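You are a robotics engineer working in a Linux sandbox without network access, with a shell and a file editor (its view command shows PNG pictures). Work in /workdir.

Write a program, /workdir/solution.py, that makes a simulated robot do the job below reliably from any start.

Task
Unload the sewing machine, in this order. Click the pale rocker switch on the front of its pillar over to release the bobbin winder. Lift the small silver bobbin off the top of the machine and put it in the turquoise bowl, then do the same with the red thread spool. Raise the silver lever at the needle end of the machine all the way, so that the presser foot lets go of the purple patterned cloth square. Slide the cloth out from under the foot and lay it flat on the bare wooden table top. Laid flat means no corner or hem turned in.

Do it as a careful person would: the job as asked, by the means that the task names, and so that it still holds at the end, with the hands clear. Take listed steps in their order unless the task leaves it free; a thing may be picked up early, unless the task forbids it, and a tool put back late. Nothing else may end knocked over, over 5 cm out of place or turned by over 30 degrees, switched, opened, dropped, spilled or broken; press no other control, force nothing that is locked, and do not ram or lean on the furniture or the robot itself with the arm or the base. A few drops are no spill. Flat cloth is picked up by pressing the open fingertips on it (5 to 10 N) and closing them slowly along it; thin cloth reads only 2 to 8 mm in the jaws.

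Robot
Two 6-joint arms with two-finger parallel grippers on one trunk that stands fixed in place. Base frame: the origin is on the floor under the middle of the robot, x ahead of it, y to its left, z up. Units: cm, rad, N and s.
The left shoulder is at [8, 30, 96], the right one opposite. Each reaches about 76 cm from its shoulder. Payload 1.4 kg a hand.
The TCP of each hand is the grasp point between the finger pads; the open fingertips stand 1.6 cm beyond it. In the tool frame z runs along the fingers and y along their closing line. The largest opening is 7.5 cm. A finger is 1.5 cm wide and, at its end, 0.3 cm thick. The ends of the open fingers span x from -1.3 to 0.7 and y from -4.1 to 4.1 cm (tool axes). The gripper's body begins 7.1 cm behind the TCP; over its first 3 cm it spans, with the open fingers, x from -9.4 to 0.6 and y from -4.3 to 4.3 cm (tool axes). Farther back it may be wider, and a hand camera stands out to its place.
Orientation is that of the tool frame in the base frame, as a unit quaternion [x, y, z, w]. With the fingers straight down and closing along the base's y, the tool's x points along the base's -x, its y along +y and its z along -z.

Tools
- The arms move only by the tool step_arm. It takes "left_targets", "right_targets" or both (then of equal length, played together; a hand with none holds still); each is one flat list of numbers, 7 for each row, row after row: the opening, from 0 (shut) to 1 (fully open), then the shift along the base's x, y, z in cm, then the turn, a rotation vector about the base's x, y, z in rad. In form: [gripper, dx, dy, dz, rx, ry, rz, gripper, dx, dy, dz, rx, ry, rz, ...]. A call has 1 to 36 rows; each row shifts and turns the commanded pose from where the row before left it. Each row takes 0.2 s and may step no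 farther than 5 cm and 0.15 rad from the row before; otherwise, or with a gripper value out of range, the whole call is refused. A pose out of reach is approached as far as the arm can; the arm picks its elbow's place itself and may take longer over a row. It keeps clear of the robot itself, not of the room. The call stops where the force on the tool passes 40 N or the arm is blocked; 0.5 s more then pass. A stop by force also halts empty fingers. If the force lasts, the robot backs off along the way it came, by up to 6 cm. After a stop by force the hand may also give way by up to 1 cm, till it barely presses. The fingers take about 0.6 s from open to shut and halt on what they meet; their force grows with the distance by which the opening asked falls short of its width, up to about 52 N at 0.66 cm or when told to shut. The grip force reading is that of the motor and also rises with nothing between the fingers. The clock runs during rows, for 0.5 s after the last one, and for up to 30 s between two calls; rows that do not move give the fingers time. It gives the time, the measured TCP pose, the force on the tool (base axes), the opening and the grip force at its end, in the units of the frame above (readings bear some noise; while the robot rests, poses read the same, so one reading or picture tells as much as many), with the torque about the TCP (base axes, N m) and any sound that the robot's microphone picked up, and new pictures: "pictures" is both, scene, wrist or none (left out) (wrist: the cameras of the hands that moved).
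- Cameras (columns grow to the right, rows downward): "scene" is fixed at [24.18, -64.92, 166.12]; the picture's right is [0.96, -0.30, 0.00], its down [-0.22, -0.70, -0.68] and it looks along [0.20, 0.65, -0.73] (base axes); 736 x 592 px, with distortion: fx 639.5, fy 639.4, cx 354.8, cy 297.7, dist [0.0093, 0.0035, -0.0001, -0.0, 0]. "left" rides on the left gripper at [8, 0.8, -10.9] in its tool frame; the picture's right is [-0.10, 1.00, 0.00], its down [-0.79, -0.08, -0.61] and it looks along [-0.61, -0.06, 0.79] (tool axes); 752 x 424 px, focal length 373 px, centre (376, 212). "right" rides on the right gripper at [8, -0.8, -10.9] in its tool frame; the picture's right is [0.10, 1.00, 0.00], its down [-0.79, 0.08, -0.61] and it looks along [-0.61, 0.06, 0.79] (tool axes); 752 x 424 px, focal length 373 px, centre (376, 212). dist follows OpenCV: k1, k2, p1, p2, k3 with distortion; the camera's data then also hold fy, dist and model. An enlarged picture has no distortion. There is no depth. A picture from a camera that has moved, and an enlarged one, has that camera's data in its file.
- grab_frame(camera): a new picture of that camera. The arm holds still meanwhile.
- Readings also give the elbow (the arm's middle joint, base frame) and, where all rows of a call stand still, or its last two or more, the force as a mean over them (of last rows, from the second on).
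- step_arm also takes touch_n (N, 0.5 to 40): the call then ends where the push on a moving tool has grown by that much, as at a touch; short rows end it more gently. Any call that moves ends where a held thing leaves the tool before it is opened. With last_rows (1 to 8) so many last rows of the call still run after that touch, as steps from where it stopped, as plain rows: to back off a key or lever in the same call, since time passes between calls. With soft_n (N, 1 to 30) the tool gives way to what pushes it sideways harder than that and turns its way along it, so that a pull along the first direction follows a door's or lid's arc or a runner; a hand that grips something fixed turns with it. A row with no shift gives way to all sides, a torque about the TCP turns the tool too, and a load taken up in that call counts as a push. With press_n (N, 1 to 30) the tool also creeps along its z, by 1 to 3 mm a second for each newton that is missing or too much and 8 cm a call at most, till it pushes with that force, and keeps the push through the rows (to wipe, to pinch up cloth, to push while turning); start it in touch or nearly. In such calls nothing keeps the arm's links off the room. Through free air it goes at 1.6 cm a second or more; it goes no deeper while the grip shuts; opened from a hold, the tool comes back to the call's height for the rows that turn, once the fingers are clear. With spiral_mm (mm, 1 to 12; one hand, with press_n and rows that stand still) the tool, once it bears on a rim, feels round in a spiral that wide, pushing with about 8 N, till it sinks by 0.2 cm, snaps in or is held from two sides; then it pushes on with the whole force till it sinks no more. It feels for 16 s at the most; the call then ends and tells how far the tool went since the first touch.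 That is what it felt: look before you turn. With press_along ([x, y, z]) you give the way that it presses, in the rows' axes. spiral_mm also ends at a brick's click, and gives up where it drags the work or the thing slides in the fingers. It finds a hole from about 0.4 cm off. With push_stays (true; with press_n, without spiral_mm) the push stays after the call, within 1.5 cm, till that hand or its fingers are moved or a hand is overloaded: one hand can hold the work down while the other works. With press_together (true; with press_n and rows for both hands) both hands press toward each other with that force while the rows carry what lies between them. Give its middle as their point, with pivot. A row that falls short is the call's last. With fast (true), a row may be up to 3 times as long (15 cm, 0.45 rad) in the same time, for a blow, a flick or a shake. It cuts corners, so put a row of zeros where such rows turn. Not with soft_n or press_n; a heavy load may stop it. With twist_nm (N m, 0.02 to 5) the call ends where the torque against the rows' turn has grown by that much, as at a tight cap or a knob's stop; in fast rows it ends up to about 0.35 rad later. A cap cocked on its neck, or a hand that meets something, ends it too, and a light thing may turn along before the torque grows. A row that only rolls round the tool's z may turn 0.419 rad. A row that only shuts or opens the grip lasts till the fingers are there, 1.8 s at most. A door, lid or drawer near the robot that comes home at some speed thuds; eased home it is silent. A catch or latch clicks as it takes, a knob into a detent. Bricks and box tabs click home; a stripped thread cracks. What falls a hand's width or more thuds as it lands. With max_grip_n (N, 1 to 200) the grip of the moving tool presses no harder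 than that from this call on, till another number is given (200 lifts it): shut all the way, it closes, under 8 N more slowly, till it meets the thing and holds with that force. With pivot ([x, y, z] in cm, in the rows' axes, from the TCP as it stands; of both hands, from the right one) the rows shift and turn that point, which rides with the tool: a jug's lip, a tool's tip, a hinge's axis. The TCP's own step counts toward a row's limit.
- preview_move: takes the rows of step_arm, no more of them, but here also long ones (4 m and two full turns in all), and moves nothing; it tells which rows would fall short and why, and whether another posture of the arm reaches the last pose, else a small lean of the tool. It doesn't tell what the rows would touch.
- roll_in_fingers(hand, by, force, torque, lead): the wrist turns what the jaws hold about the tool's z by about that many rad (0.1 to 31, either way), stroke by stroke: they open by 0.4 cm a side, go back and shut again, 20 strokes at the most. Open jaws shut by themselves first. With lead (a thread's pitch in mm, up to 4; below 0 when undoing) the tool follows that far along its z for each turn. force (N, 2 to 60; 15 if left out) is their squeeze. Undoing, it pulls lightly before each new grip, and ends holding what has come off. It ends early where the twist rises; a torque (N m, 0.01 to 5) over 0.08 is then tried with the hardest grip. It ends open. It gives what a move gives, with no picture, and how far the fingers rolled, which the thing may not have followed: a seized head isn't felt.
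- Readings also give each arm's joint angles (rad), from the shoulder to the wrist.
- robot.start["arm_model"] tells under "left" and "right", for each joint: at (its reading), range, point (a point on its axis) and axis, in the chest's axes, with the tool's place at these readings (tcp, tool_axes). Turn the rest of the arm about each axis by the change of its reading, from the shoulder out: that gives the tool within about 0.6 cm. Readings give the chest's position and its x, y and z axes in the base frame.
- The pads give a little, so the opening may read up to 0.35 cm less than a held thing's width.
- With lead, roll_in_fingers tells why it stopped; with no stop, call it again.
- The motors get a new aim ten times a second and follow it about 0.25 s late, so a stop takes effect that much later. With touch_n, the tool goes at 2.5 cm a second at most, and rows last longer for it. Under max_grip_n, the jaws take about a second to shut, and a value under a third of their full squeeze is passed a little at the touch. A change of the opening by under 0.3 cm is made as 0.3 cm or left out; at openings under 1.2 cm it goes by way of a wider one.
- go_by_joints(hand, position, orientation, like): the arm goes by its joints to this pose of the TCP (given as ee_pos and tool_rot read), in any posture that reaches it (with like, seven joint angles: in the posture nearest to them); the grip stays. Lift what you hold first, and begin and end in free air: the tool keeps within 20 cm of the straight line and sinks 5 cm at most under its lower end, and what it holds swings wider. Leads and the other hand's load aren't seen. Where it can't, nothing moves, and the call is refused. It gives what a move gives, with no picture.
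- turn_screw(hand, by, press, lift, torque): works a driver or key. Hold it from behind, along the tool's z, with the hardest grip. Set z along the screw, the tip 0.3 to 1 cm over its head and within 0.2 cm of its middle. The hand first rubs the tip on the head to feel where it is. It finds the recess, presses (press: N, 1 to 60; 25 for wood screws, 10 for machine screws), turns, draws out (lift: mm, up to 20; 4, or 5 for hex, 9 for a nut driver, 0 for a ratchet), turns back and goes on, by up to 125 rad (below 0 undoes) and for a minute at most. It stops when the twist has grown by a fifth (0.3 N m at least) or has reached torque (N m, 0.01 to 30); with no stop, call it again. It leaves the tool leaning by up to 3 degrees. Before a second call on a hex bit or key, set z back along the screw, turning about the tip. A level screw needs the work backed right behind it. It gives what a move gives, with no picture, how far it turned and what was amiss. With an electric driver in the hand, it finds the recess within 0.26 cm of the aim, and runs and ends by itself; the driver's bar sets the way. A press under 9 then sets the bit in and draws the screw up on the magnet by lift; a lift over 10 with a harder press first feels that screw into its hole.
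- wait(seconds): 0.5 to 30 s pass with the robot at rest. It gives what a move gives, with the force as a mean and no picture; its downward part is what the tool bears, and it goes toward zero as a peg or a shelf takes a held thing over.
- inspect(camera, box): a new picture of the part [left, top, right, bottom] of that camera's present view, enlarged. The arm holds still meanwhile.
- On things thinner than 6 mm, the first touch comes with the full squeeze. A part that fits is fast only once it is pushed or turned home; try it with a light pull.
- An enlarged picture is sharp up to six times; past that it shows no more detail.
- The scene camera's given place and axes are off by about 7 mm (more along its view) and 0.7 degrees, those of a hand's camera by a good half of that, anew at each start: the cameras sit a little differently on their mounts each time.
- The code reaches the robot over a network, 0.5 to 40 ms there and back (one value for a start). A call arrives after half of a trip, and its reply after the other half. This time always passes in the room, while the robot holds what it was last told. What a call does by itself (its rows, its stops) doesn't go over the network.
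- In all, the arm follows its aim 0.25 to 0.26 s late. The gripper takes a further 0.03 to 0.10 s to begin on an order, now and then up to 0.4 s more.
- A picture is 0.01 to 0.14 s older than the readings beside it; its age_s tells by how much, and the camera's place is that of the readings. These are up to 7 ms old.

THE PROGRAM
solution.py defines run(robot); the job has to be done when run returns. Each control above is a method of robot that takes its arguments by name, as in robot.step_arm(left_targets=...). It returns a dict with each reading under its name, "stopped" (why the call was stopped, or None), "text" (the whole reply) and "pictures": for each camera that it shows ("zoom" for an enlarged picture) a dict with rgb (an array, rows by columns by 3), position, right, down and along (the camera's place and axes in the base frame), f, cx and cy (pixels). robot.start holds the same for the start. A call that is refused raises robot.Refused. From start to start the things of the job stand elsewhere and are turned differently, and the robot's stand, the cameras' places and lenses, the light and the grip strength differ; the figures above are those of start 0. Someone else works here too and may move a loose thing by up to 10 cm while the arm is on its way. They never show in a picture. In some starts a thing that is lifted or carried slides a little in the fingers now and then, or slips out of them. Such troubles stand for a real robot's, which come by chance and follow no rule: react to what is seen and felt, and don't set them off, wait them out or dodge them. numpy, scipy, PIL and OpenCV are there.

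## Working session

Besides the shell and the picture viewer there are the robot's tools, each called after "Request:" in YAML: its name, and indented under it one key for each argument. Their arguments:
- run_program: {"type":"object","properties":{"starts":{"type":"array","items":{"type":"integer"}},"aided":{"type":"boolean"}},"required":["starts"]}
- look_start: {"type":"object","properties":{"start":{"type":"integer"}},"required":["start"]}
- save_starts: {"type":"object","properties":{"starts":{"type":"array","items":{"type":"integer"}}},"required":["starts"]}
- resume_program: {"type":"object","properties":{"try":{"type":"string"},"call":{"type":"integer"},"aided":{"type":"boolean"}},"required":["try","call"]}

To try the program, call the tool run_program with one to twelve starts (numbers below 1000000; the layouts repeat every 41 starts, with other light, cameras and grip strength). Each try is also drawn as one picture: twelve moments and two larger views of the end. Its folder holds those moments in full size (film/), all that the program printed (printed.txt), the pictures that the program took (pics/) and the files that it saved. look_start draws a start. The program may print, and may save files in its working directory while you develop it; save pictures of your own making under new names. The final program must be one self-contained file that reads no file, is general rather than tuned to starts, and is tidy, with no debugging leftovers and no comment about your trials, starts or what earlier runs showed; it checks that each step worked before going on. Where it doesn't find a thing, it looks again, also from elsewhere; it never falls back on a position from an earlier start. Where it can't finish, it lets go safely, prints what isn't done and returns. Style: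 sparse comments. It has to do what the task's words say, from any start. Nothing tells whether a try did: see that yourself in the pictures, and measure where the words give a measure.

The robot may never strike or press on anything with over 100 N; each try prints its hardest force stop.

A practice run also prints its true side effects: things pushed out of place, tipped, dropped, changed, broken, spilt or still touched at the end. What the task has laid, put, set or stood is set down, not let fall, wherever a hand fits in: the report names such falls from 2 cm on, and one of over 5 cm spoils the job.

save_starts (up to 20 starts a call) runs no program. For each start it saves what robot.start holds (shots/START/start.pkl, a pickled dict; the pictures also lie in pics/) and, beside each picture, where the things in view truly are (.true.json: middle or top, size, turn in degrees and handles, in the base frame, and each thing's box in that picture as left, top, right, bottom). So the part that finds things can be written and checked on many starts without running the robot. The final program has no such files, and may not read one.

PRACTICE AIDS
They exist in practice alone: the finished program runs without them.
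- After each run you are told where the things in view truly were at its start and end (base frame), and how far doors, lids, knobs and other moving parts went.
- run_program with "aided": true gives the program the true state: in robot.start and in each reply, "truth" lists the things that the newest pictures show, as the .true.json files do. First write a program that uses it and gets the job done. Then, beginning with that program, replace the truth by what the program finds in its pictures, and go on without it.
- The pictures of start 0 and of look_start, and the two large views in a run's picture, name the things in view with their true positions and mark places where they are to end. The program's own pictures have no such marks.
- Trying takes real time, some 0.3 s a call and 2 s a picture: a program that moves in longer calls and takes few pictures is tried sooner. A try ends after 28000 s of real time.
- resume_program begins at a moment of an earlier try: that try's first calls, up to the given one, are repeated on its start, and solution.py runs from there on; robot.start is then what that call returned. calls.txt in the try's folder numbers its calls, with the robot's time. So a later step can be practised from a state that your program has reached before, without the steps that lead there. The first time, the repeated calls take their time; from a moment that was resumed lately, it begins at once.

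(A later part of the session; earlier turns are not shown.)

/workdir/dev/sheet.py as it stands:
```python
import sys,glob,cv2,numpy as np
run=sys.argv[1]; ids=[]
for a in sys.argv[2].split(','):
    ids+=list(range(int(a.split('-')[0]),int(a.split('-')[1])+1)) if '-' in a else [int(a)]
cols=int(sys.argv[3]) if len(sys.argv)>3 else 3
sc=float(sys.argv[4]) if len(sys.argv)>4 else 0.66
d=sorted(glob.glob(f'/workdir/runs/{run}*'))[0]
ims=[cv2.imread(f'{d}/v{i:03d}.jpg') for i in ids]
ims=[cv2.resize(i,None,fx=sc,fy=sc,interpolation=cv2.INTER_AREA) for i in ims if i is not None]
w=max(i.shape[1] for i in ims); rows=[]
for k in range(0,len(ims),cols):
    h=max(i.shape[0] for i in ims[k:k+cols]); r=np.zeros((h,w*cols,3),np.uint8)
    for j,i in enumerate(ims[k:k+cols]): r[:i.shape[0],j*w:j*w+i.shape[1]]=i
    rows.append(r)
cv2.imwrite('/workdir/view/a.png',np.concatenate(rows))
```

```bash
cd /workdir; grep -av "  err \|  look" runs/026_start0/dev.txt | cut -c1-230; python3 dev/sheet.py 026_start0 3,4,6,8,10,12,14,17,18 3 0.62
```

```text
t123.9 l 8 d [-1.85 16.15  2.17] 31  -> [-67.36   5.41  32.13] pitch 73 w 7.5 g 0.0 F [ 1.86 -8.4  -4.9 ] 
   TEXT ['the left forearm leant on something, up to 9 N']
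t125.0 r 3 d [-1.72 -0.14  2.07] 1  -> [-14.17  -7.78  10.9 ] pitch 26 w 4.48 g 0.1 F [ 1.46  2.63 -2.4 ] 
   TEXT ['the left forearm leant on something, up to 9 N']
t126.9 r 7 d [-2.    2.98 -0.22] 28  -> [-17.77  -7.46  11.41] pitch 35 w 3.98 g 0.1 F [ 0.6  -3.53 -0.7 ] 
   TEXT ['the left forearm leant on something, up to 9 N']
t128.4 r 4 d [ 1.76 -0.28 -2.69] 1  -> [-16.54  -6.35   8.3 ] pitch 36 w 3.98 g 0.2 F [-0.44 -5.17  1.9 ] 
   TEXT ['the left forearm leant on something, up to 9 N']
t129.5 r 3 d [0.15 0.54 0.83] 1  -> [-16.71  -5.78   8.82] pitch 35 w 3.98 g 0.1 F [-0.04 -3.18  1.  ] 
   TEXT ['the left forearm leant on something, up to 8 N']
t130.6 r 3 d [-0.54 -0.61 -0.57] 2  -> [-16.7   -6.1    8.63] pitch 35 w 3.98 g 0.0 F [ 0.6   3.19 -0.2 ] 
   TEXT ['the left forearm leant on something, up to 9 N']
t131.8 r 3 d [-0.07 -0.3  -1.9 ] 1  -> [-16.5   -6.37   7.33] pitch 35 w 3.98 g 0.1 F [-0.51  1.06  1.6 ] 
   TEXT ['the left forearm leant on something, up to 9 N']
t133.5 r 6 d [-2.54 -1.78 -4.04] 9  -> [-16.56  -6.43   7.  ] pitch 35 w 3.98 g 0.1 F [-0.27 -1.56  7.7 ] 
   TEXT ['the left forearm leant on something, up to 8 N']
t137.2 r 1 d [0. 0. 0.] 0  -> [-16.69  -6.32   7.18] pitch 35 w 0.43 g 41.3 F [ 1.29 -1.26  7.5 ] 
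   TEXT ['the left forearm leant on something, up to 8 N']
t139.0 r 6 d [2.55 1.8  4.02] 9  -> [-16.61  -6.11   7.42] pitch 34 w 0.43 g 41.6 F [-0.19 -1.91  1.4 ] 
   TEXT ['the left forearm leant on something, up to 9 N']
  TRUTH unsewn pot holder [-12.52  -1.77   6.  ] {'lies_open': 0.88, 'top_z': 83.3} [[-18.8, -7.6, 7.3], [-8.3, -8.3, 5.8], [-5.8, 4.2, 5.8], [-18.5, 3.0, 5.8]]
=== STATE pinched time 139.0 123.9
t141.6 r 10 d [-6.12  3.83  2.37] 6  -> [-23.62  -8.49   8.17] pitch 38 w 0.43 g 42.2 F [ 1.27  0.01 -1.8 ] 
   TEXT ['the left forearm leant on something, up to 9 N']
  TRUTH unsewn pot holder [-19.02  -4.45   5.7 ] {'lies_open': 0.84, 'top_z': 83.1} [[-26.2, -9.9, 6.8], [-15.3, -11.0, 5.2], [-12.0, 1.2, 5.8], [-23.5, 0.2, 2.8]]
t143.9 r 8 d [-3.03  2.88 -4.99] 12  -> [-27.59  -8.44   4.04] pitch 50 w 0.43 g 40.8 F [ 2.31 -4.5   1.8 ] 
   TEXT ['the left forearm leant on something, up to 9 N']
  TRUTH unsewn pot holder [-24.25  -4.6    1.8 ] {'lies_open': 0.59, 'top_z': 82.4} [[-30.2, -9.7, 3.2], [-21.4, -11.4, 2.6], [-21.1, 0.6, 6.4], [-28.6, 0.6, 0.3]]
t146.0 r 7 d [-3.02  3.31 -1.54] 12  -> [-31.85  -7.92   2.83] pitch 59 w 0.43 g 41.3 F [ 2.54 -6.55  1.1 ] 
   TEXT ['the left forearm leant on something, up to 9 N']
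  TRUTH unsewn pot holder [-27.29  -4.53   0.8 ] {'lies_open': 0.85, 'top_z': 80.6} [[-34.2, -9.2, 2.6], [-24.5, -11.9, 0.3], [-21.3, -0.9, 4.6], [-31.7, 1.6, 0.3]]
t148.2 r 8 d [-3.61  3.59 -0.17] 10  -> [-36.64  -7.62   3.  ] pitch 67 w 0.42 g 41.4 F [ 3.54 -7.39  1.  ] 
   TEXT ['the left forearm leant on something, up to 9 N']
  TRUTH unsewn pot holder [-32.17  -4.17   0.5 ] {'lies_open': 0.91, 'top_z': 78.8} [[-38.9, -9.2, 2.8], [-29.3, -11.4, 0.3], [-24.3, 0.3, 0.3], [-36.8, 1.8, 0.3]]
t150.3 r 7 d [-3.1   2.51 -0.26] 7  -> [-41.21  -7.78   2.63] pitch 72 w 0.42 g 41.5 F [-0.59  2.4   4.3 ] 
   TEXT ['the left forearm leant on something, up to 9 N']
  TRUTH unsewn pot holder [-36.91  -4.1    0.5 ] {'lies_open': 0.9, 'top_z': 78.5} [[-43.1, -9.5, 2.5], [-33.6, -11.1, 0.3], [-29.4, 1.0, 0.3], [-42.0, 1.7, 0.3]]
t151.8 r 3 d [0. 0. 0.] 0  -> [-41.37  -8.02   2.47] pitch 72 w 4.51 g 0.0 F [ 1.17 -3.38  2.5 ] 
   TEXT ['the left forearm leant on something, up to 9 N']
  TRUTH unsewn pot holder [-37.34  -4.1    0.4 ] {'lies_open': 1.0, 'top_z': 77.0} [[-44.0, -9.9, 0.6], [-32.2, -11.0, 0.3], [-30.3, 1.6, 0.3], [-42.9, 2.4, 0.3]]
t152.6 r 9 d [ 4.76 -6.77 15.86] 19  -> [-41.37  -8.02   2.47] pitch 72 w 4.51 g 0.1 F [ 1.23 -2.89  3.  ] 
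   TEXT ["right hand out of reach, approached as far as the arm can: row 1 (row 1: the arm can't take that pose from this posture; short by 2.4 cm and 0.0 rad)", 'the left forearm leant on something, up to 9 N']
  TRUTH unsewn pot holder [-37.34  -4.1    0.4 ] {'lies_open': 1.0, 'top_z': 77.0} [[-44.0, -9.9, 0.6], [-32.2, -11.0, 0.3], [-30.3, 1.6, 0.3], [-42.9, 2.4, 0.3]]
```

View /workdir/view/a.png

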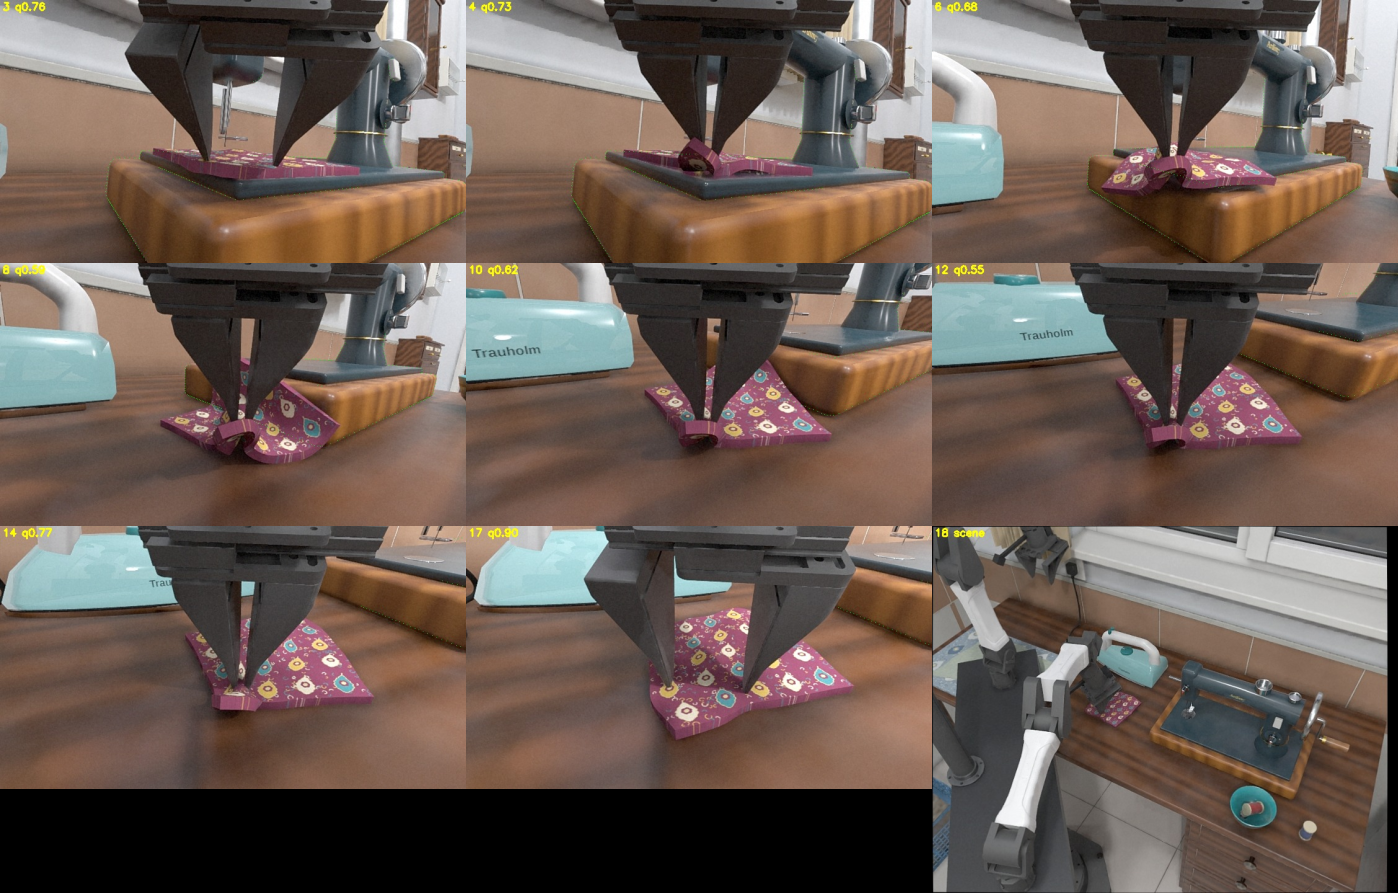

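```bash
cd /workdir && ls && ls src dev && wc -l src/*.py && cat src/a_vision.py
```

```text
build.py
dev
pics
runs
shots
solution.py
src
start0
view
dev:
F.pkl
ba.pkl
ba.py
clear.py
common.py
fing0.py
fit.pkl
fit2.pkl
fit3.pkl
head0.py
id1.py
id2.py
id3.py
id4.py
id5.py
joint.py
kin.py
lib.py
model0.py
pin.py
reach.py
sheet.py
t1.py
t2.py
t3.py
t3b.py
t3c.py
t4.py
t5.py
t6.py
t7.py
t8.py
t9.py
v0.py
x1.py
x2.py
x3.py

src:
a_vision.py
b_hand.py
c_job.py
z_dev.py
  429 src/a_vision.py
  262 src/b_hand.py
  173 src/c_job.py
   92 src/z_dev.py
  956 total
"""Unload the sewing machine: rocker, bobbin, spool, lever, cloth.

Places are kept in the machine's frame: the origin is on the table under its
middle, x runs from the needle to the hand wheel, y from front to back, z up.
The hands are guided by fitting the machine's outline in their own cameras.
"""
import cv2
import numpy as np
from scipy.spatial import ConvexHull
from scipy.spatial.transform import Rotation
import pickle  #DEV

inv, norm = np.linalg.inv, np.linalg.norm
X, Y, Z = np.eye(3)
RNG = np.random.default_rng(0)

TABLE_HEIGHT = 76.0
BED_TOP = 5.5
ROCKER = np.array([11.0, -4.0, 19.0])
ROCKER_TILT = 8.0
BOBBIN_CUP = np.array([12.5, 0.0, 25.0])
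SPOOL_CUP = np.array([5.0, 0.0, 25.37])
LEVER = np.array([-16.3, 1.2, 16.0])
LEVER_DOWN = 50.0
FOOT = np.array([-13.0, 0.0, BED_TOP])
CLOTH_SIDE, CLOTH_THICK = 12.8, 0.7
BOWL_RADIUS, BOWL_HEIGHT, BOWL_FLOOR = 5.5, 5.1, 0.4


class Unfinished(Exception):
    pass


class Slipped(Exception):
    pass


# ---------------------------------------------------------------- geometry

def turn(vector):
    return Rotation.from_rotvec(vector).as_matrix()


def rotvec(matrix):
    return Rotation.from_matrix(matrix).as_rotvec()


def pose(axes, place):
    result = np.eye(4)
    result[:3, :3], result[:3, 3] = axes, place
    return result


def shift(vector):
    return pose(np.eye(3), vector)


def apply(frame, points):
    return np.asarray(points, float) @ frame[:3, :3].T + frame[:3, 3]


def nudge(frame, change, pivot):
    spin = turn(change[3:])
    return pose(spin, pivot + change[:3] - spin @ pivot) @ frame


def offset(frame, origin, pivot):
    change = frame @ inv(origin)
    return np.r_[apply(change, pivot) - pivot, rotvec(change[:3, :3])]


def spread(cm, degrees):
    return np.diag(np.r_[np.broadcast_to(cm, 3), np.radians(np.broadcast_to(degrees, 3))] ** 2)


def box(low, high, fillet=0.0):
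    low, high = np.add(low, fillet), np.subtract(high, fillet)
    signs = np.array(np.meshgrid([-1, 1], [-1, 1], [-1, 1])).reshape(3, -1).T
    ways = (signs[1:] + 1) / 2
    ways /= norm(ways, axis=1)[:, None]
    return np.concatenate([np.where(s > 0, high, low) + fillet * s * (ways if fillet else ways[:1]) for s in signs])


def lathe(origin, axis, rings, count=24):
    side = np.cross(axis, Y if abs(axis[1]) < 0.9 else X)
    side /= norm(side)
    angle = np.arange(count)[:, None] * 2 * np.pi / count
    circle = np.cos(angle) * side + np.sin(angle) * np.cross(axis, side)
    return np.concatenate([np.add(origin, along * axis) + radius * circle for along, radius in rings])


class Part:
    """A convex solid of one stuff."""

    def __init__(self, stuff, points):
        self.stuff, self.points = stuff, np.asarray(points, float)
        hull = ConvexHull(self.points)
        faces = hull.equations
        self.planes = np.unique(faces.round(4), axis=0)
        face, corner = np.nonzero(hull.neighbors > np.arange(len(faces))[:, None])
        other = hull.neighbors[face, corner]
        bent = np.abs(faces[face] - faces[other]).max(1) > 1e-4
        face, corner, other = face[bent], corner[bent], other[bent]
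        self.ends = np.c_[hull.simplices[face, (corner + 1) % 3], hull.simplices[face, (corner + 2) % 3]]
        self.sides = faces[face], faces[other]

    def distance(self, points):
        return (points @ self.planes[:, :3].T + self.planes[:, 3]).max(1)

    def hit(self, eye, rays):
        rate = rays @ self.planes[:, :3].T
        run = -(self.planes @ np.r_[eye, 1]) / np.where(np.abs(rate) < 1e-9, 1e-9, rate)
        near = np.where(rate < 0, run, -np.inf).max(1)
        far = np.where(rate >= 0, run, np.inf).min(1)
        return np.where((near < far) & (near > 0), near, np.inf)

    def outline(self, eye, spacing):
        """Points on the silhouette as seen from eye, with their outward normals."""
        front, back = (side @ np.r_[eye, 1] > 0 for side in self.sides)
        a, b = self.points[self.ends[front != back].T]
        normal = np.cross(a - eye, b - eye)
        span = norm(normal, axis=1)
        normal *= (np.sign(((a - self.points.mean(0)) * normal).sum(1)) / span)[:, None]
        angle = np.arctan2(span, ((a - eye) * (b - eye)).sum(1))
        run = np.r_[0, np.cumsum(angle)]
        at = np.arange(spacing / 2, run[-1], spacing)
        i = np.searchsorted(run, at) - 1
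        return a[i] + (b[i] - a[i]) * ((at - run[i]) / angle[i])[:, None], normal[i]


# ------------------------------------------------------------------ shapes

def machine_body():
    def ring(x, z, radius):
        return lathe([x, 0, z], X, [(0, radius)])
    return [
        Part('wood', box([-21, -10.5, 0.05], [21, 10.5, 4.48], 0.8)),
        Part('enamel', box([-18.42, -8.45, 4.48], [18.42, 8.45, BED_TOP], 0.25)),
        Part('enamel', lathe([11, 0, 0], Z, [(5.4, 4.45), (9.4, 3.1)])),
        Part('enamel', lathe([11, 0, 0], Z, [(9.4, 3.24), (20.5, 3.45)])),
        Part('enamel', np.r_[ring(-12, 20.48, 2.7), ring(0, 20.91, 2.47)]),
        Part('enamel', np.r_[ring(0, 20.91, 2.47), ring(15.0, 20.52, 3.28)]),
        Part('enamel', box([-15.6, -2.46, 12.55], [-11.3, 2.46, 23.96], 1.0)),
        Part('chrome', lathe(SPOOL_CUP, Z, [(-1.6, 1.97), (0, 1.97)])),
        Part('chrome', lathe(BOBBIN_CUP, Z, [(-0.9, 1.43), (0, 1.43)])),
        Part('plain', lathe([17.5, 0, 20.45], X, [(-0.75, 5.7), (-0.35, 6.2), (0.35, 6.2), (0.75, 5.7)], 32)),
        Part('plain', box([-14.7, -5.4, 17.3], [-12.3, -2.5, 19.7])),
        Part('plain', box([9.8, -6.3, 11.8], [12.2, -3.4, 14.2])),
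        Part('plain', lathe([0, 0, 14.5], X, [(21, 1.1), (28, 1.1)], 8)),
        Part('plain', box(FOOT + [-0.8, -1.6, 0.7], FOOT + [0.8, 1.6, 7.0])),
    ]


def rocker_shape(tilt):
    return [Part('white', box([-0.9, -0.62, -1.4], [0.9, 0.18, 1.4], 0.2) @ turn(X * np.radians(tilt)).T + ROCKER)]


def lever_axis(angle):
    return -X * np.cos(np.radians(angle)) - Z * np.sin(np.radians(angle))


def lever_shape(angle):
    return [Part('chrome', lathe(LEVER, lever_axis(angle), [(0, 0.39), (4.1, 0.39)], 12))]


def spool_shape():
    return [Part('red', lathe(SPOOL_CUP, Z, [(-0.8, 1.35), (2.8, 1.35)])),
            Part('cream', lathe(SPOOL_CUP, Z, [(2.8, 1.48), (3.16, 1.48)]))]


def bobbin_shape():
    return [Part('chrome', lathe(BOBBIN_CUP, Z, [(0.63, 1.01), (0.8, 1.01)]))]


def bowl_shape(place):
    rings = [(0, 2.6), (1.3, 3.8), (3.0, 4.85), (4.8, BOWL_RADIUS), (BOWL_HEIGHT, BOWL_RADIUS - 0.05)]
    return [Part('turquoise', lathe(place, Z, rings, 32))]


def finger_shapes(width):
    """Both fingers in the tool frame."""
    kink = [(0.75, -0.05, -1.28), (0.75, 0.6, -1.28), (-2.39, -0.05, -1.28), (-2.39, 0.05, -1.28)]
    tip = [(0.66, -0.05, 1.35), (0.66, 0.22, 1.35), (-0.33, -0.05, 1.35), (-1.34, -0.05, 0.37)]
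    root = [(0.82, -0.05, -5.22), (0.82, 2.17, -5.22), (0.58, 2.34, -6.14), (0.58, -0.05, -6.14),
            (-4.83, -0.05, -5.22), (-4.83, 0.45, -5.22)]
    return [Part('finger', (np.array(kink + end) + Y * width / 2) * [1, side, 1])
            for side in (-1, 1) for end in (tip, root)]


# ------------------------------------------------------------------ seeing

# How a stuff differs from what lies behind it, in lightness, blueness and redness.
ANY = (0, 0, 0)
CONTRAST = {
    'enamel': {'room': (-0.5, 2.5, 0), 'wood': (0, 1.6, 0), 'white': (-2, 0, 0), 'chrome': (-1, 1.5, 0)},
    'wood': {'room': (1.5, -1.5, 0)},
    'white': {'enamel': (2, 0, 0)},
    'red': {'room': (0, 0, 1.8), 'enamel': (0, 0, 1.8), 'chrome': (0, 0, 1.8), 'cream': (0, 0, 1.8)},
    'cream': {'room': (0.5, -3, 0), 'red': (0, 0, -1.8), 'enamel': (1.5, 0, 0)},
    'chrome': {'room': ANY, 'enamel': ANY, 'wood': ANY, 'red': (0, 0, -1.5)},
    'turquoise': {'room': (0, 0, -1.2), 'wood': (0, 0, -1.2), 'enamel': (0, 0, -1.5)},
    'finger': {'room': (-2, 0, 0)},
    'plain': {},
}


def colours(rgb):
    """Lightness, blueness and redness; shade and exposure leave the last two alone."""
    log = np.log(rgb + 6.0)
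    return np.stack([log.mean(-1), log[..., 2] - log[..., 0], log[..., 0] - log[..., 1]], -1)


class View:
    """A picture, with the camera's pose as given (base frame) and as fitted (frame)."""

    def __init__(self, picture):
        rgb = picture['rgb']
        self.f, self.centre = float(picture['f']), np.array([picture['cx'], picture['cy']]) - 0.5
        if picture.get('dist') is not None:
            ideal = np.array([[self.f, 0, self.centre[0]], [0, self.f, self.centre[1]], [0, 0, 1]])
            real = ideal.copy()
            real[1, 1] = picture.get('fy', self.f)
            rgb = cv2.undistort(rgb, real, np.array(picture['dist'], float), None, ideal)
        axes = np.c_[picture['right'], picture['down'], picture['along']]
        self.given = pose(turn(rotvec(axes)), picture['position'])
        self.frame = self.given
        self.rgb = cv2.GaussianBlur(rgb.astype(np.float32), (0, 0), 0.8)
        self.size = np.array(rgb.shape[1::-1])
        self.free = np.ones(rgb.shape[:2], np.uint8)
        self.raw = rgb  #DEV

    def project(self, points, frame=None):
        frame = self.frame if frame is None else frame
        local = (np.asarray(points, float) - frame[:3, 3]) @ frame[:3, :3]
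        return self.centre + self.f * local[..., :2] / np.maximum(local[..., 2:], 1e-3)

    def rays(self, pixels):
        flat = (np.atleast_2d(pixels) - self.centre) / self.f
        return np.c_[flat, np.ones(len(flat))] @ self.frame[:3, :3].T

    def on_level(self, pixels, height):
        rays, eye = self.rays(pixels), self.frame[:3, 3]
        return eye + rays * (height - eye[2]) / np.minimum(rays[:, 2:], -1e-3)

    def pick(self, image, pixels):
        index = np.clip(pixels, 0, self.size - 1).round().astype(int)
        return image[index[..., 1], index[..., 0]]

    def usable(self, pixels, margin=3):
        inside = ((pixels > margin) & (pixels < self.size - 1 - margin)).all(-1)
        return inside & (self.pick(self.free, pixels) > 0)

    def cover(self, solids, frame=None, grow=4):
        mask = np.zeros_like(self.free)
        for points in solids:
            pixels = np.clip(self.project(points, frame), -5000, 5000).astype(np.int32)
            cv2.fillConvexPoly(mask, cv2.convexHull(pixels), 1)
        return cv2.dilate(mask, np.ones((2 * grow + 1,) * 2, np.uint8)) > 0

    def purple(self):
        tone = colours(self.rgb)
        return tone[..., 2] + tone[..., 1] / 2

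    def blobs(self, mask, join=3, least=20):
        mask = cv2.morphologyEx((mask & (self.free > 0)).astype(np.uint8), cv2.MORPH_CLOSE,
                                cv2.getStructuringElement(cv2.MORPH_ELLIPSE, (join, join)))
        count, labels, stats, _ = cv2.connectedComponentsWithStats(mask)
        order = sorted(range(1, count), key=lambda i: -stats[i, 4])[:12]
        return [np.argwhere(labels == i)[:, ::-1].astype(float) for i in order if stats[i, 4] >= least]


class Edges:
    """The visible outline of some parts, and what the picture shows across it."""

    def __init__(self, view, frame, parts, others=(), step=5):
        self.view, self.frame, eye = view, frame, frame[:3, 3]
        found = [part.outline(eye, step / view.f) for part in parts]
        points, normals = (np.concatenate(column) for column in zip(*found))
        owner = np.repeat(np.arange(len(parts)), [len(f[0]) for f in found])
        keep = ((points - eye) @ frame[:3, 2] > 2) & view.usable(view.project(points, frame))
        points, normals, owner = points[keep], normals[keep], owner[keep]
        solids, count = list(parts) + list(others), len(points)
        far = norm(points - eye, axis=1)
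        aside = normals * (1.5 * far / view.f)[:, None]
        depth = np.array([solid.hit(eye, np.r_[points - aside, points + aside] - eye) for solid in solids])
        first = np.where(np.isfinite(depth.min(0)), depth.argmin(0), -1)
        stuffs = [solid.stuff for solid in solids] + ['room']
        contrast = [CONTRAST[stuffs[i]].get(stuffs[j]) for i, j in zip(owner, first[count:])]
        keep = (first[:count] == owner) & (depth.min(0)[count:] > 1 - 0.6 / far)
        keep &= np.array([c is not None for c in contrast], bool)
        self.points = points[keep]
        self.contrast = np.array([c for c, k in zip(contrast, keep) if k], np.float32).reshape(-1, 3)
        across = normals[keep] @ frame[:3, :2]
        self.across = across / norm(across, axis=1)[:, None]
        self.pixels = view.project(self.points, frame)

    def __len__(self):
        return len(self.points)

    def evidence(self, reach):
        steps = np.arange(-reach - 2, reach + 3)[:, None]
        line = self.pixels[:, None] + steps * self.across[:, None]
        along = (self.across[:, ::-1] * [1, -1])[:, None]
        profile = np.mean([cv2.remap(self.view.rgb, (line + k * along).astype(np.float32), None, cv2.INTER_LINEAR,
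                                     borderMode=cv2.BORDER_REPLICATE) for k in (-2, 0, 2)], 0)
        tone = colours(profile)
        change = tone[:, :-4] - tone[:, 4:]
        strength = (change * self.contrast[:, None]).sum(-1)
        unsigned = ~self.contrast.any(1)
        strength[unsigned] = 0.7 * norm(change[unsigned], axis=-1)
        return np.tanh(np.maximum(strength, 0)) * self.view.usable(line[:, 2:-2], 1), profile

    def match(self, reach):
        """How far off the true edge lies at each point, and how strong it is."""
        strength, profile = self.evidence(reach)
        steps, rows = np.arange(-reach, reach + 1), np.arange(len(self))
        best = (strength * np.exp(-0.6 * (steps / reach) ** 2)).argmax(1)
        piece = profile[rows[:, None], np.clip(best[:, None] + np.arange(-1, 6), 0, profile.shape[1] - 1)]
        slope = (np.diff(piece, axis=1) * (piece[:, -1] - piece[:, 0])[:, None]).sum(-1)
        slope = np.maximum(slope, 0) ** 2 + 1e-6
        return steps[best] + slope @ np.arange(-2.5, 3) / slope.sum(1), strength[rows, best]

    def jacobian(self, pivot):
        axes = self.frame[:3, :3]
        local = (self.points - self.frame[:3, 3]) @ axes
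        depthwise = -(self.across * local[:, :2]).sum(1) / local[:, 2]
        gain = self.view.f / local[:, 2:] * np.c_[self.across, depthwise] @ axes.T
        return -np.c_[gain, np.cross(self.points - pivot, gain)]

    def support(self, reach=3):
        if len(self) < 8:
            return 0.0
        miss, strength = self.match(reach)
        return float(np.mean((np.abs(miss) < 0.6 * reach) & (strength > 0.3)))


def rough_fit(edges, prior, pivot):
    """The best of many camera poses drawn from the prior."""
    root = np.linalg.cholesky(prior)
    gain = edges.jacobian(pivot) @ root
    reach = int(np.clip(3 * np.percentile(norm(gain, axis=1), 80), 6, 90))
    strength = edges.evidence(reach)[0].astype(np.float32)
    rows, best = np.arange(len(edges)), np.zeros((1, 6))
    for scale, count in ((1.0, 6000), (0.3, 3000), (0.12, 2000), (0.05, 1000)):
        blur = max(1.0, scale * reach / 18)
        wide = cv2.GaussianBlur(cv2.dilate(strength, np.ones((1, 2 * int(blur / 2) + 1))), (0, 1), blur)
        wide = np.pad(wide - 0.5 * wide.mean(1, keepdims=True), ((0, 0), (1, 1)))
        tries = np.r_[best, best[RNG.integers(len(best), size=count)] + scale * RNG.standard_normal((count, 6))]
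        index = np.clip((tries @ gain.T).round().astype(int) + reach + 1, 0, 2 * reach + 2)
        score = wide[rows, index].mean(1) - 0.003 * (tries ** 2).sum(1)
        best = tries[np.argsort(-score)[:max(6, int(40 * scale))]]
    return nudge(edges.frame, root @ best[0], pivot)


def fit(shots, guess, prior, pivot, others=()):
    """The camera pose that lays the parts of (view, parts) shots on their edges, the share on them, and its spread."""
    def outlines(frame, step=5):
        found = [Edges(view, frame, parts, others, step) for view, parts in shots]
        return [edges for edges in found if len(edges) >= 8]

    frame, weight_of_prior = guess, inv(prior)
    for edges in outlines(guess, 7)[:1]:
        frame = rough_fit(edges, prior, pivot)
    for reach in (10, 6, 4, 3):
        found = outlines(frame)
        if not found:
            return guess, 0.0, prior
        miss, strength = np.concatenate([edges.match(reach) for edges in found], 1)
        gain = np.concatenate([edges.jacobian(pivot) for edges in found])
        pull, change, noise = weight_of_prior @ offset(frame, guess, pivot), np.zeros(6), reach / 3
        for _ in range(6):
            weight = strength ** 2 / (1 + ((miss - gain @ change) / noise) ** 2) ** 2 / (8 * noise ** 2)
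            doubt = inv(gain.T @ (gain * weight[:, None]) + weight_of_prior)
            change = doubt @ (gain.T @ (weight * miss) - pull)
        frame = nudge(frame, change, pivot)
    return frame, float(np.mean((np.abs(miss - gain @ change) < 1.5) & (strength > 0.3))), doubt


def machine_candidates(view):
    """Likely poses of the machine in the base frame, from where its colours lie."""
    tone = colours(cv2.GaussianBlur(view.rgb, (0, 0), 2))
    blue = tone[..., 1] - np.percentile(tone[..., 1], 60)
    dark = tone[..., 0] < np.percentile(tone[..., 0], 85)
    maps = {'enamel': np.clip(blue / 0.3, -1, 1) * dark, 'wood': np.clip(-blue - 0.3, -1, 1),
            'cloth': 1.5 * np.clip(cv2.GaussianBlur(view.purple(), (0, 0), 3) / 0.3 - 0.5, 0, 1)}
    marks = {
        'enamel': [(x, 0, 20.5) for x in range(-13, 14, 3)] + [(11, 0, z) for z in (8, 11, 14, 17)]
        + [(x, y, BED_TOP) for x in (-2, 3, 16) for y in (-6, 6)] + [(-13.5, 0, 15)],
        'wood': [(x, y, 3.5) for x in range(-18, 19, 6) for y in (-9.8, 9.8)]
        + [(x, y, 3.5) for x in (-20, 20) for y in (-5, 0, 5)],
        'cloth': [FOOT + (x, y, 0.5) for x in (-3, 1, 5) for y in (-6, -2, 2)] + [SPOOL_CUP + Z * 1.4] * 2}
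    places = np.array(np.meshgrid(np.arange(20, 100, 2), np.arange(-70, 70, 2), [TABLE_HEIGHT])).reshape(3, -1).T
    found = []
    for yaw in np.radians(np.arange(0, 360, 5)):
        score = 0
        for name, points in marks.items():
            pixels = view.project(places[:, None] + np.array(points) @ turn(Z * yaw).T, view.given)
            score = score + (view.pick(maps[name], pixels) * view.usable(pixels)).mean(1)
        found.append((score.max(), pose(turn(Z * yaw), places[score.argmax()])))
    return [frame for _, frame in sorted(found, key=lambda item: -item[0])[:4]]


def find_machine(view, parts):
    """The machine's pose in the base frame, or None; also sets the view's frame."""
    prior = spread([2, 2, 1], [0.8, 0.8, 4])
    fits = [fit([(view, parts)], inv(frame) @ view.given, prior, Z * 10) for frame in machine_candidates(view)]
    frame, support, _ = max(fits, key=lambda item: item[1])
    view.support = support  #DEV
    if support < 0.5 or len(Edges(view, frame, parts)) < 60:
        return None
    view.frame, seen = frame, view.given @ inv(frame)
    return pose(turn(Z * np.arctan2(seen[1, 0], seen[0, 0])), np.r_[seen[:2, 3], TABLE_HEIGHT])


def find_bowl(view, machine):
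    """The middle of the bowl's foot, or None."""
    turquoise = colours(view.rgb)[..., 2] < -0.6
    for pixels in view.blobs(turquoise, 5, 150)[:3]:
        points = view.on_level(pixels, 0.7 * BOWL_HEIGHT)
        place = np.r_[np.median(points[:, :2], 0), 0]
        if norm(place) > 60 or not 1.2 < points[:, :2].std(0).max() < 8:
            continue
        parts = bowl_shape(place)
        frame, support, _ = fit([(view, parts)], view.frame, spread([2, 2, 0.2], 0.2), place, machine)
        seen = len(Edges(view, frame, parts, machine)) * 5 / view.f * norm(place - frame[:3, 3])
        inside = view.pick(view.cover([parts[0].points], frame), pixels).mean()
        if support > 0.35 and seen > 12 and inside > 0.9:
            return apply(view.frame @ inv(frame), place) * [1, 1, 0]
    return None
```

```bash
cd /workdir && cat src/b_hand.py
```

```text
# ------------------------------------------------------------------ moving

FULL_WIDTH = 7.5
TIP = np.array([0.0, 0.0, 1.5])
STIFFNESS = np.array([80, 80, 80, 10, 10, 10])


def facing(swing, pitch, roll=0):
    """Tool axes: fingers swung from the frame's y toward -x, pitched down and rolled, in degrees."""
    level = np.array([-Z, -X, Y]).T
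    return turn(Z * np.radians(swing)) @ turn(-X * np.radians(pitch)) @ level @ turn(Z * np.radians(roll))


def placed(axes, point, on_tool=(0, 0, 0)):
    return pose(axes, point - axes @ on_tool)


def between(start, end):
    return np.r_[end[:3, 3] - start[:3, 3], rotvec(end[:3, :3] @ start[:3, :3].T)]


def pieces(step, cm, rad):
    return int(max(norm(step[:3]) / cm, norm(step[3:]) / rad)) + 1


class Arm:
    """The joint model, to tell what a hand can reach and to allow for friction."""

    def __init__(self, start, side):
        model, joints = start['arm_model'][side], [0, 1, 3, 4, 5, 6]
        chest = pose(np.array(start['chest axes']).T, start['chest position'])
        self.rest = np.array(model['at'])[joints]
        self.low, self.high = np.array(model['range'])[joints].T
        self.points = apply(chest, np.array(model['point'])[joints])
        self.axes = np.array(model['axis'])[joints] @ chest[:3, :3].T
        self.tool = chest @ pose(turn(rotvec(np.array(model['tool_axes']).T)), model['tcp'])

    def forward(self, angles):
        link, points, axes = np.eye(4), [], []
        for point, axis, spin in zip(self.points, self.axes, turn(self.axes * (angles - self.rest)[:, None])):
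            points.append(apply(link, point))
            axes.append(link[:3, :3] @ axis)
            link = link @ pose(spin, point - spin @ point)
        return link @ self.tool, np.array(points), np.array(axes)

    def solve(self, target, angles):
        """The joint angles nearest to a pose, and by how much they miss it."""
        for _ in range(40):
            tool, points, axes = self.forward(angles)
            error = between(tool, target) * [1, 1, 1, 20, 20, 20]
            if norm(error) < 0.005:
                break
            gain = np.c_[np.cross(axes, tool[:3, 3] - points), 20 * axes].T
            step = np.linalg.solve(gain.T @ gain + np.eye(6), gain.T @ error)
            angles = np.clip(angles + step * min(1, 0.4 / np.abs(step).max()), self.low, self.high)
        return angles, norm(error)

    def slack(self, target):
        """How far the joints stay from their ends at this pose in rad; below zero if out of reach."""
        angles, miss = self.solve(target, self.rest)
        if miss > 0.03:
            return -miss / 20
        upper, lower = np.diff(self.forward(angles)[1][1:4], axis=0)
        elbow = np.arccos(upper @ lower / norm(upper) / norm(lower))
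        return min(np.min(angles - self.low), np.min(self.high - angles), 0.4 * elbow)

    def give(self, angles, force):
        """How far each joint yields in rad when the fingertips push with that force."""
        tool, points, axes = self.forward(angles)
        return np.cross(axes, apply(tool, TIP) - points) @ force / 100 / STIFFNESS

    def friction(self, place):
        """How far each joint trails its command in rad; at the shoulder that grows with the reach."""
        return np.array([3.3, 0.18 * norm((place - self.points[1])[:2]), 7, 7, 3.3, 4.5]) / 1000


class Hand:
    """One hand, moved in the machine's frame, with what its camera has shown of its true pose."""

    def __init__(self, robot, side):
        self.robot, self.side, self.arm = robot, side, Arm(robot.start, side)
        self.lag, self.slid, self.give, self.stickiness = np.zeros(6), np.zeros(6), np.zeros(6), np.ones(6)
        self.note(robot.start)
        self.mount = inv(self.reading) @ View(robot.start['pictures'][side]).given
        self.machine = np.eye(4)
        self.drift, self.skew = np.zeros(3), np.eye(3)
        self.opening, self.doubt, self.looked = FULL_WIDTH, spread(1.2, 2), self.reading
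        self.holding = 0.0

    def note(self, reply):
        self.reply = reply
        axes = Rotation.from_quat(reply[self.side + '_tool_rot']).as_matrix()
        self.reading = pose(axes, reply[self.side + '_ee_pos'])
        self.width = reply[self.side + '_grip_width']
        self.angles = self.arm.solve(self.reading, np.delete(reply[self.side + '_joint angles'], 2))[0]

    @property
    def tool(self):
        return self.placing(self.reading)

    def placing(self, reading):
        read = inv(self.machine) @ reading
        return pose(read[:3, :3] @ self.skew, read[:3, 3] + self.drift)

    def as_read(self, target):
        return self.machine @ pose(target[:3, :3] @ self.skew.T, target[:3, 3] - self.drift)

    def slack(self, *targets):
        return min(self.arm.slack(self.as_read(target)) for target in targets)

    def choose(self, options, poses, enough=0.15):
        """The first option whose poses are well within reach, else the best one."""
        rated = []
        for option in options:
            rated.append((self.slack(*poses(*option)), option))
            if rated[-1][0] > enough:
                break
        return max(rated, key=lambda item: item[0])[1]

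    def bearing(self, point):
        """The swing at which the fingers point straight away from the shoulder."""
        away = point - apply(inv(self.machine), self.arm.points[0])
        return np.degrees(np.arctan2(-away[0], away[1]))

    def error(self, target):
        tool = self.tool
        return target[:3, 3] - tool[:3, 3], np.degrees(norm(rotvec(target[:3, :3] @ tool[:3, :3].T)))

    def play(self, steps, **options):
        rows = [float(value) for step in steps for value in (self.opening / FULL_WIDTH, *step)]
        self.note(self.robot.step_arm(**{self.side + '_targets': rows}, **options))
        dev_step(self, steps, options)  #DEV
        if self.holding and (self.width < self.holding or 'left the tool' in str(self.reply['stopped'])):
            self.holding = 0.0
            self.unwind()
            raise Slipped
        return self.reply['stopped']

    def travel(self, *targets, pace=3.0, free=True, **options):
        """Go through the poses on straight lines, each joint led by its lag; gives the reason for a stop."""
        steps, last, angles, lag = [], self.reading, self.angles, self.lag
        aim = self.arm.forward(angles + lag)[0]
        for target in map(self.as_read, targets):
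            way = between(last, target)
            count = pieces(way, pace, 0.1)
            for part in np.arange(1, count + 1)[:, None] / count * way:
                place = last[:3, 3] + part[:3]
                band = self.stickiness * self.arm.friction(place)
                ahead = self.arm.solve(pose(turn(part[3:]) @ last[:3, :3], place), angles)[0]
                angles, lag = ahead, np.clip(0.4 * lag + (ahead - angles) * band / 0.001, -band, band)
                aim, before = self.arm.forward(angles + lag)[0], aim
                step = between(before, aim)
                steps += [step / pieces(step, 4.9, 0.145)] * pieces(step, 4.9, 0.145)
            last = target
        steps += [np.zeros(6)] * 2
        for first in range(0, len(steps), 36):
            if self.play(steps[first:first + 36], **options):
                break
        short = angles - self.angles
        if free and not self.reply['stopped']:
            lesson = np.clip(short / band, -1, 1) * (lag - self.slid) / band * (np.abs(lag) > 0.9 * band)
            self.stickiness = np.clip(self.stickiness * (1 + [0.04, 0.12, 0.04, 0, 0, 0] * lesson), 0.6, 2.2)
        self.slid = np.where(np.abs(lag) > 0.9 * band, lag, self.slid)
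        self.lag = 0 * lag if self.reply['stopped'] else np.clip(lag + short, -band, band) if free else lag + short
        dlog('      err', self.error(targets[-1])[0], 'dq', 1e3 * short.round(4), 'lag', (1e3 * self.lag).round(), self.stickiness[:3])  #DEV
        return self.reply['stopped']

    def lean(self, force, rows=4, steady=False):
        """Push with that force where the fingertips bear, leading the soft joints so that they don't skid."""
        force = self.machine[:3, :3] @ force
        last, self.give = self.give, self.arm.give(self.angles, force)
        aims = [self.arm.forward(self.angles + last + part * (self.give - last))[0] for part in np.linspace(0, 1, rows + 1)]
        steps = [step / pieces(step, 4.9, 0.145) for step in map(between, aims, aims[1:]) for _ in range(pieces(step, 4.9, 0.145))]
        options = dict(press_n=norm(force), press_along=list(force / norm(force))) if steady else {}
        return self.play(steps + [np.zeros(6)] * 2, **options)

    def unwind(self):
        """Note that the hand has caught up with its command."""
        self.lag, self.give = np.zeros(6), np.zeros(6)

    def next_aim(self, goal, within):
        """Where to go to get nearer to the goal, or None if the hand is near enough."""
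        gap, angle = self.error(goal)
        trimmed = self.trimmed(gap)
        if angle > 4 or norm(gap) > max(1.4, within) or norm(between(trimmed, goal)[:3]) > max(0.35, within):
            return goal
        return trimmed if norm(self.error(trimmed)[0]) > within else None

    def move(self, *targets, pace=3.0, within=0.6):
        """Travel, then make up for what the soft joints have left over."""
        stopped = self.travel(*targets, pace=pace) if len(targets) > 1 else None
        for _ in range(6):
            aim = self.next_aim(targets[-1], within)
            if stopped or aim is None:
                break
            stopped = self.travel(aim, pace=pace)
        return stopped

    def trimmed(self, gap):
        """The pose shifted by about that much with the light joints, since the shoulder sticks and slips."""
        tool, points, axes = self.arm.forward(self.angles)
        gain = np.cross(axes, tool[:3, 3] - points).T
        change = np.linalg.solve(gain.T @ gain + np.diag([20, 1e4, 18, 3, 4, 20]) ** 2, gain.T @ self.machine[:3, :3] @ gap)
        return self.placing(self.arm.forward(self.angles + change)[0])

    def grip(self, opening, **options):
        self.opening = opening
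        self.play([np.zeros(6)] * 3, **options)
        return self.width

    def release(self, opening):
        self.holding = 0.0
        self.grip(opening)

    def picture(self, held=()):
        view = View(self.robot.grab_frame(camera=self.side)['pictures'][self.side])
        side = max(4.6, self.width / 2 + 2.6)
        own = [part.points for part in finger_shapes(self.width)] + [box([-9, -side, -8], [0.9, side, -5.9])]
        view.free[view.cover(own + list(held), self.mount)] = 0
        view.frame = self.tool @ self.mount
        return view

    def look(self, parts, held=(), others=()):
        """A picture with its camera placed on the parts' outline; the hand's pose is set right by it."""
        view, tool = self.picture(held), self.tool
        moved = norm(between(self.looked, self.reading) * [1, 1, 1, 20, 20, 20])
        prior = self.doubt + spread(0.15 + 0.015 * moved, 0.3 + 0.04 * moved)
        frame, support, doubt = fit([(view, parts)], view.frame, prior, tool[:3, 3], others)
        if support < 0.5:
            wider = fit([(view, parts)], view.frame, prior + spread(0.8, 2), tool[:3, 3], others)
            frame, support, doubt = wider if wider[1] > support + 0.1 else (frame, support, doubt)
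        view.fitted = support > 0.35 and len(Edges(view, frame, parts, others)) > 40
        if view.fitted:
            view.frame, self.doubt, self.looked = frame, doubt, self.reading
            seen, read = frame @ inv(self.mount), inv(self.machine) @ self.reading
            self.drift, self.skew = seen[:3, 3] - read[:3, 3], read[:3, :3].T @ seen[:3, :3]
        dev_look(self, view, parts, support, tool)  #DEV
        return view

    def guide(self, target, parts, within=0.15, tries=5):
        """Move to a pose by sight; tells whether the hand was seen to be there."""
        for _ in range(tries):
            self.move(target, pace=1.5, within=0.7 * within)
            if self.look(parts).fitted and self.next_aim(target, within) is None:
                return True
        return False

    def calibrate(self):
        """Find how the camera sits on the hand from the outline of the fingers."""
        shots = []
        for opening in (FULL_WIDTH, 2.5):
            self.grip(opening)
            view = View(self.robot.grab_frame(camera=self.side)['pictures'][self.side])
            view.free[320:] = 0
            shots.append((view, finger_shapes(self.width)))
        mount, support, _ = fit(shots, self.mount, spread(0.3, 0.3), self.mount[:3, 3])
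        dev_mount(self, shots, mount, support)  #DEV
        if support > 0.4:
            self.mount = mount
        return support > 0.4
```

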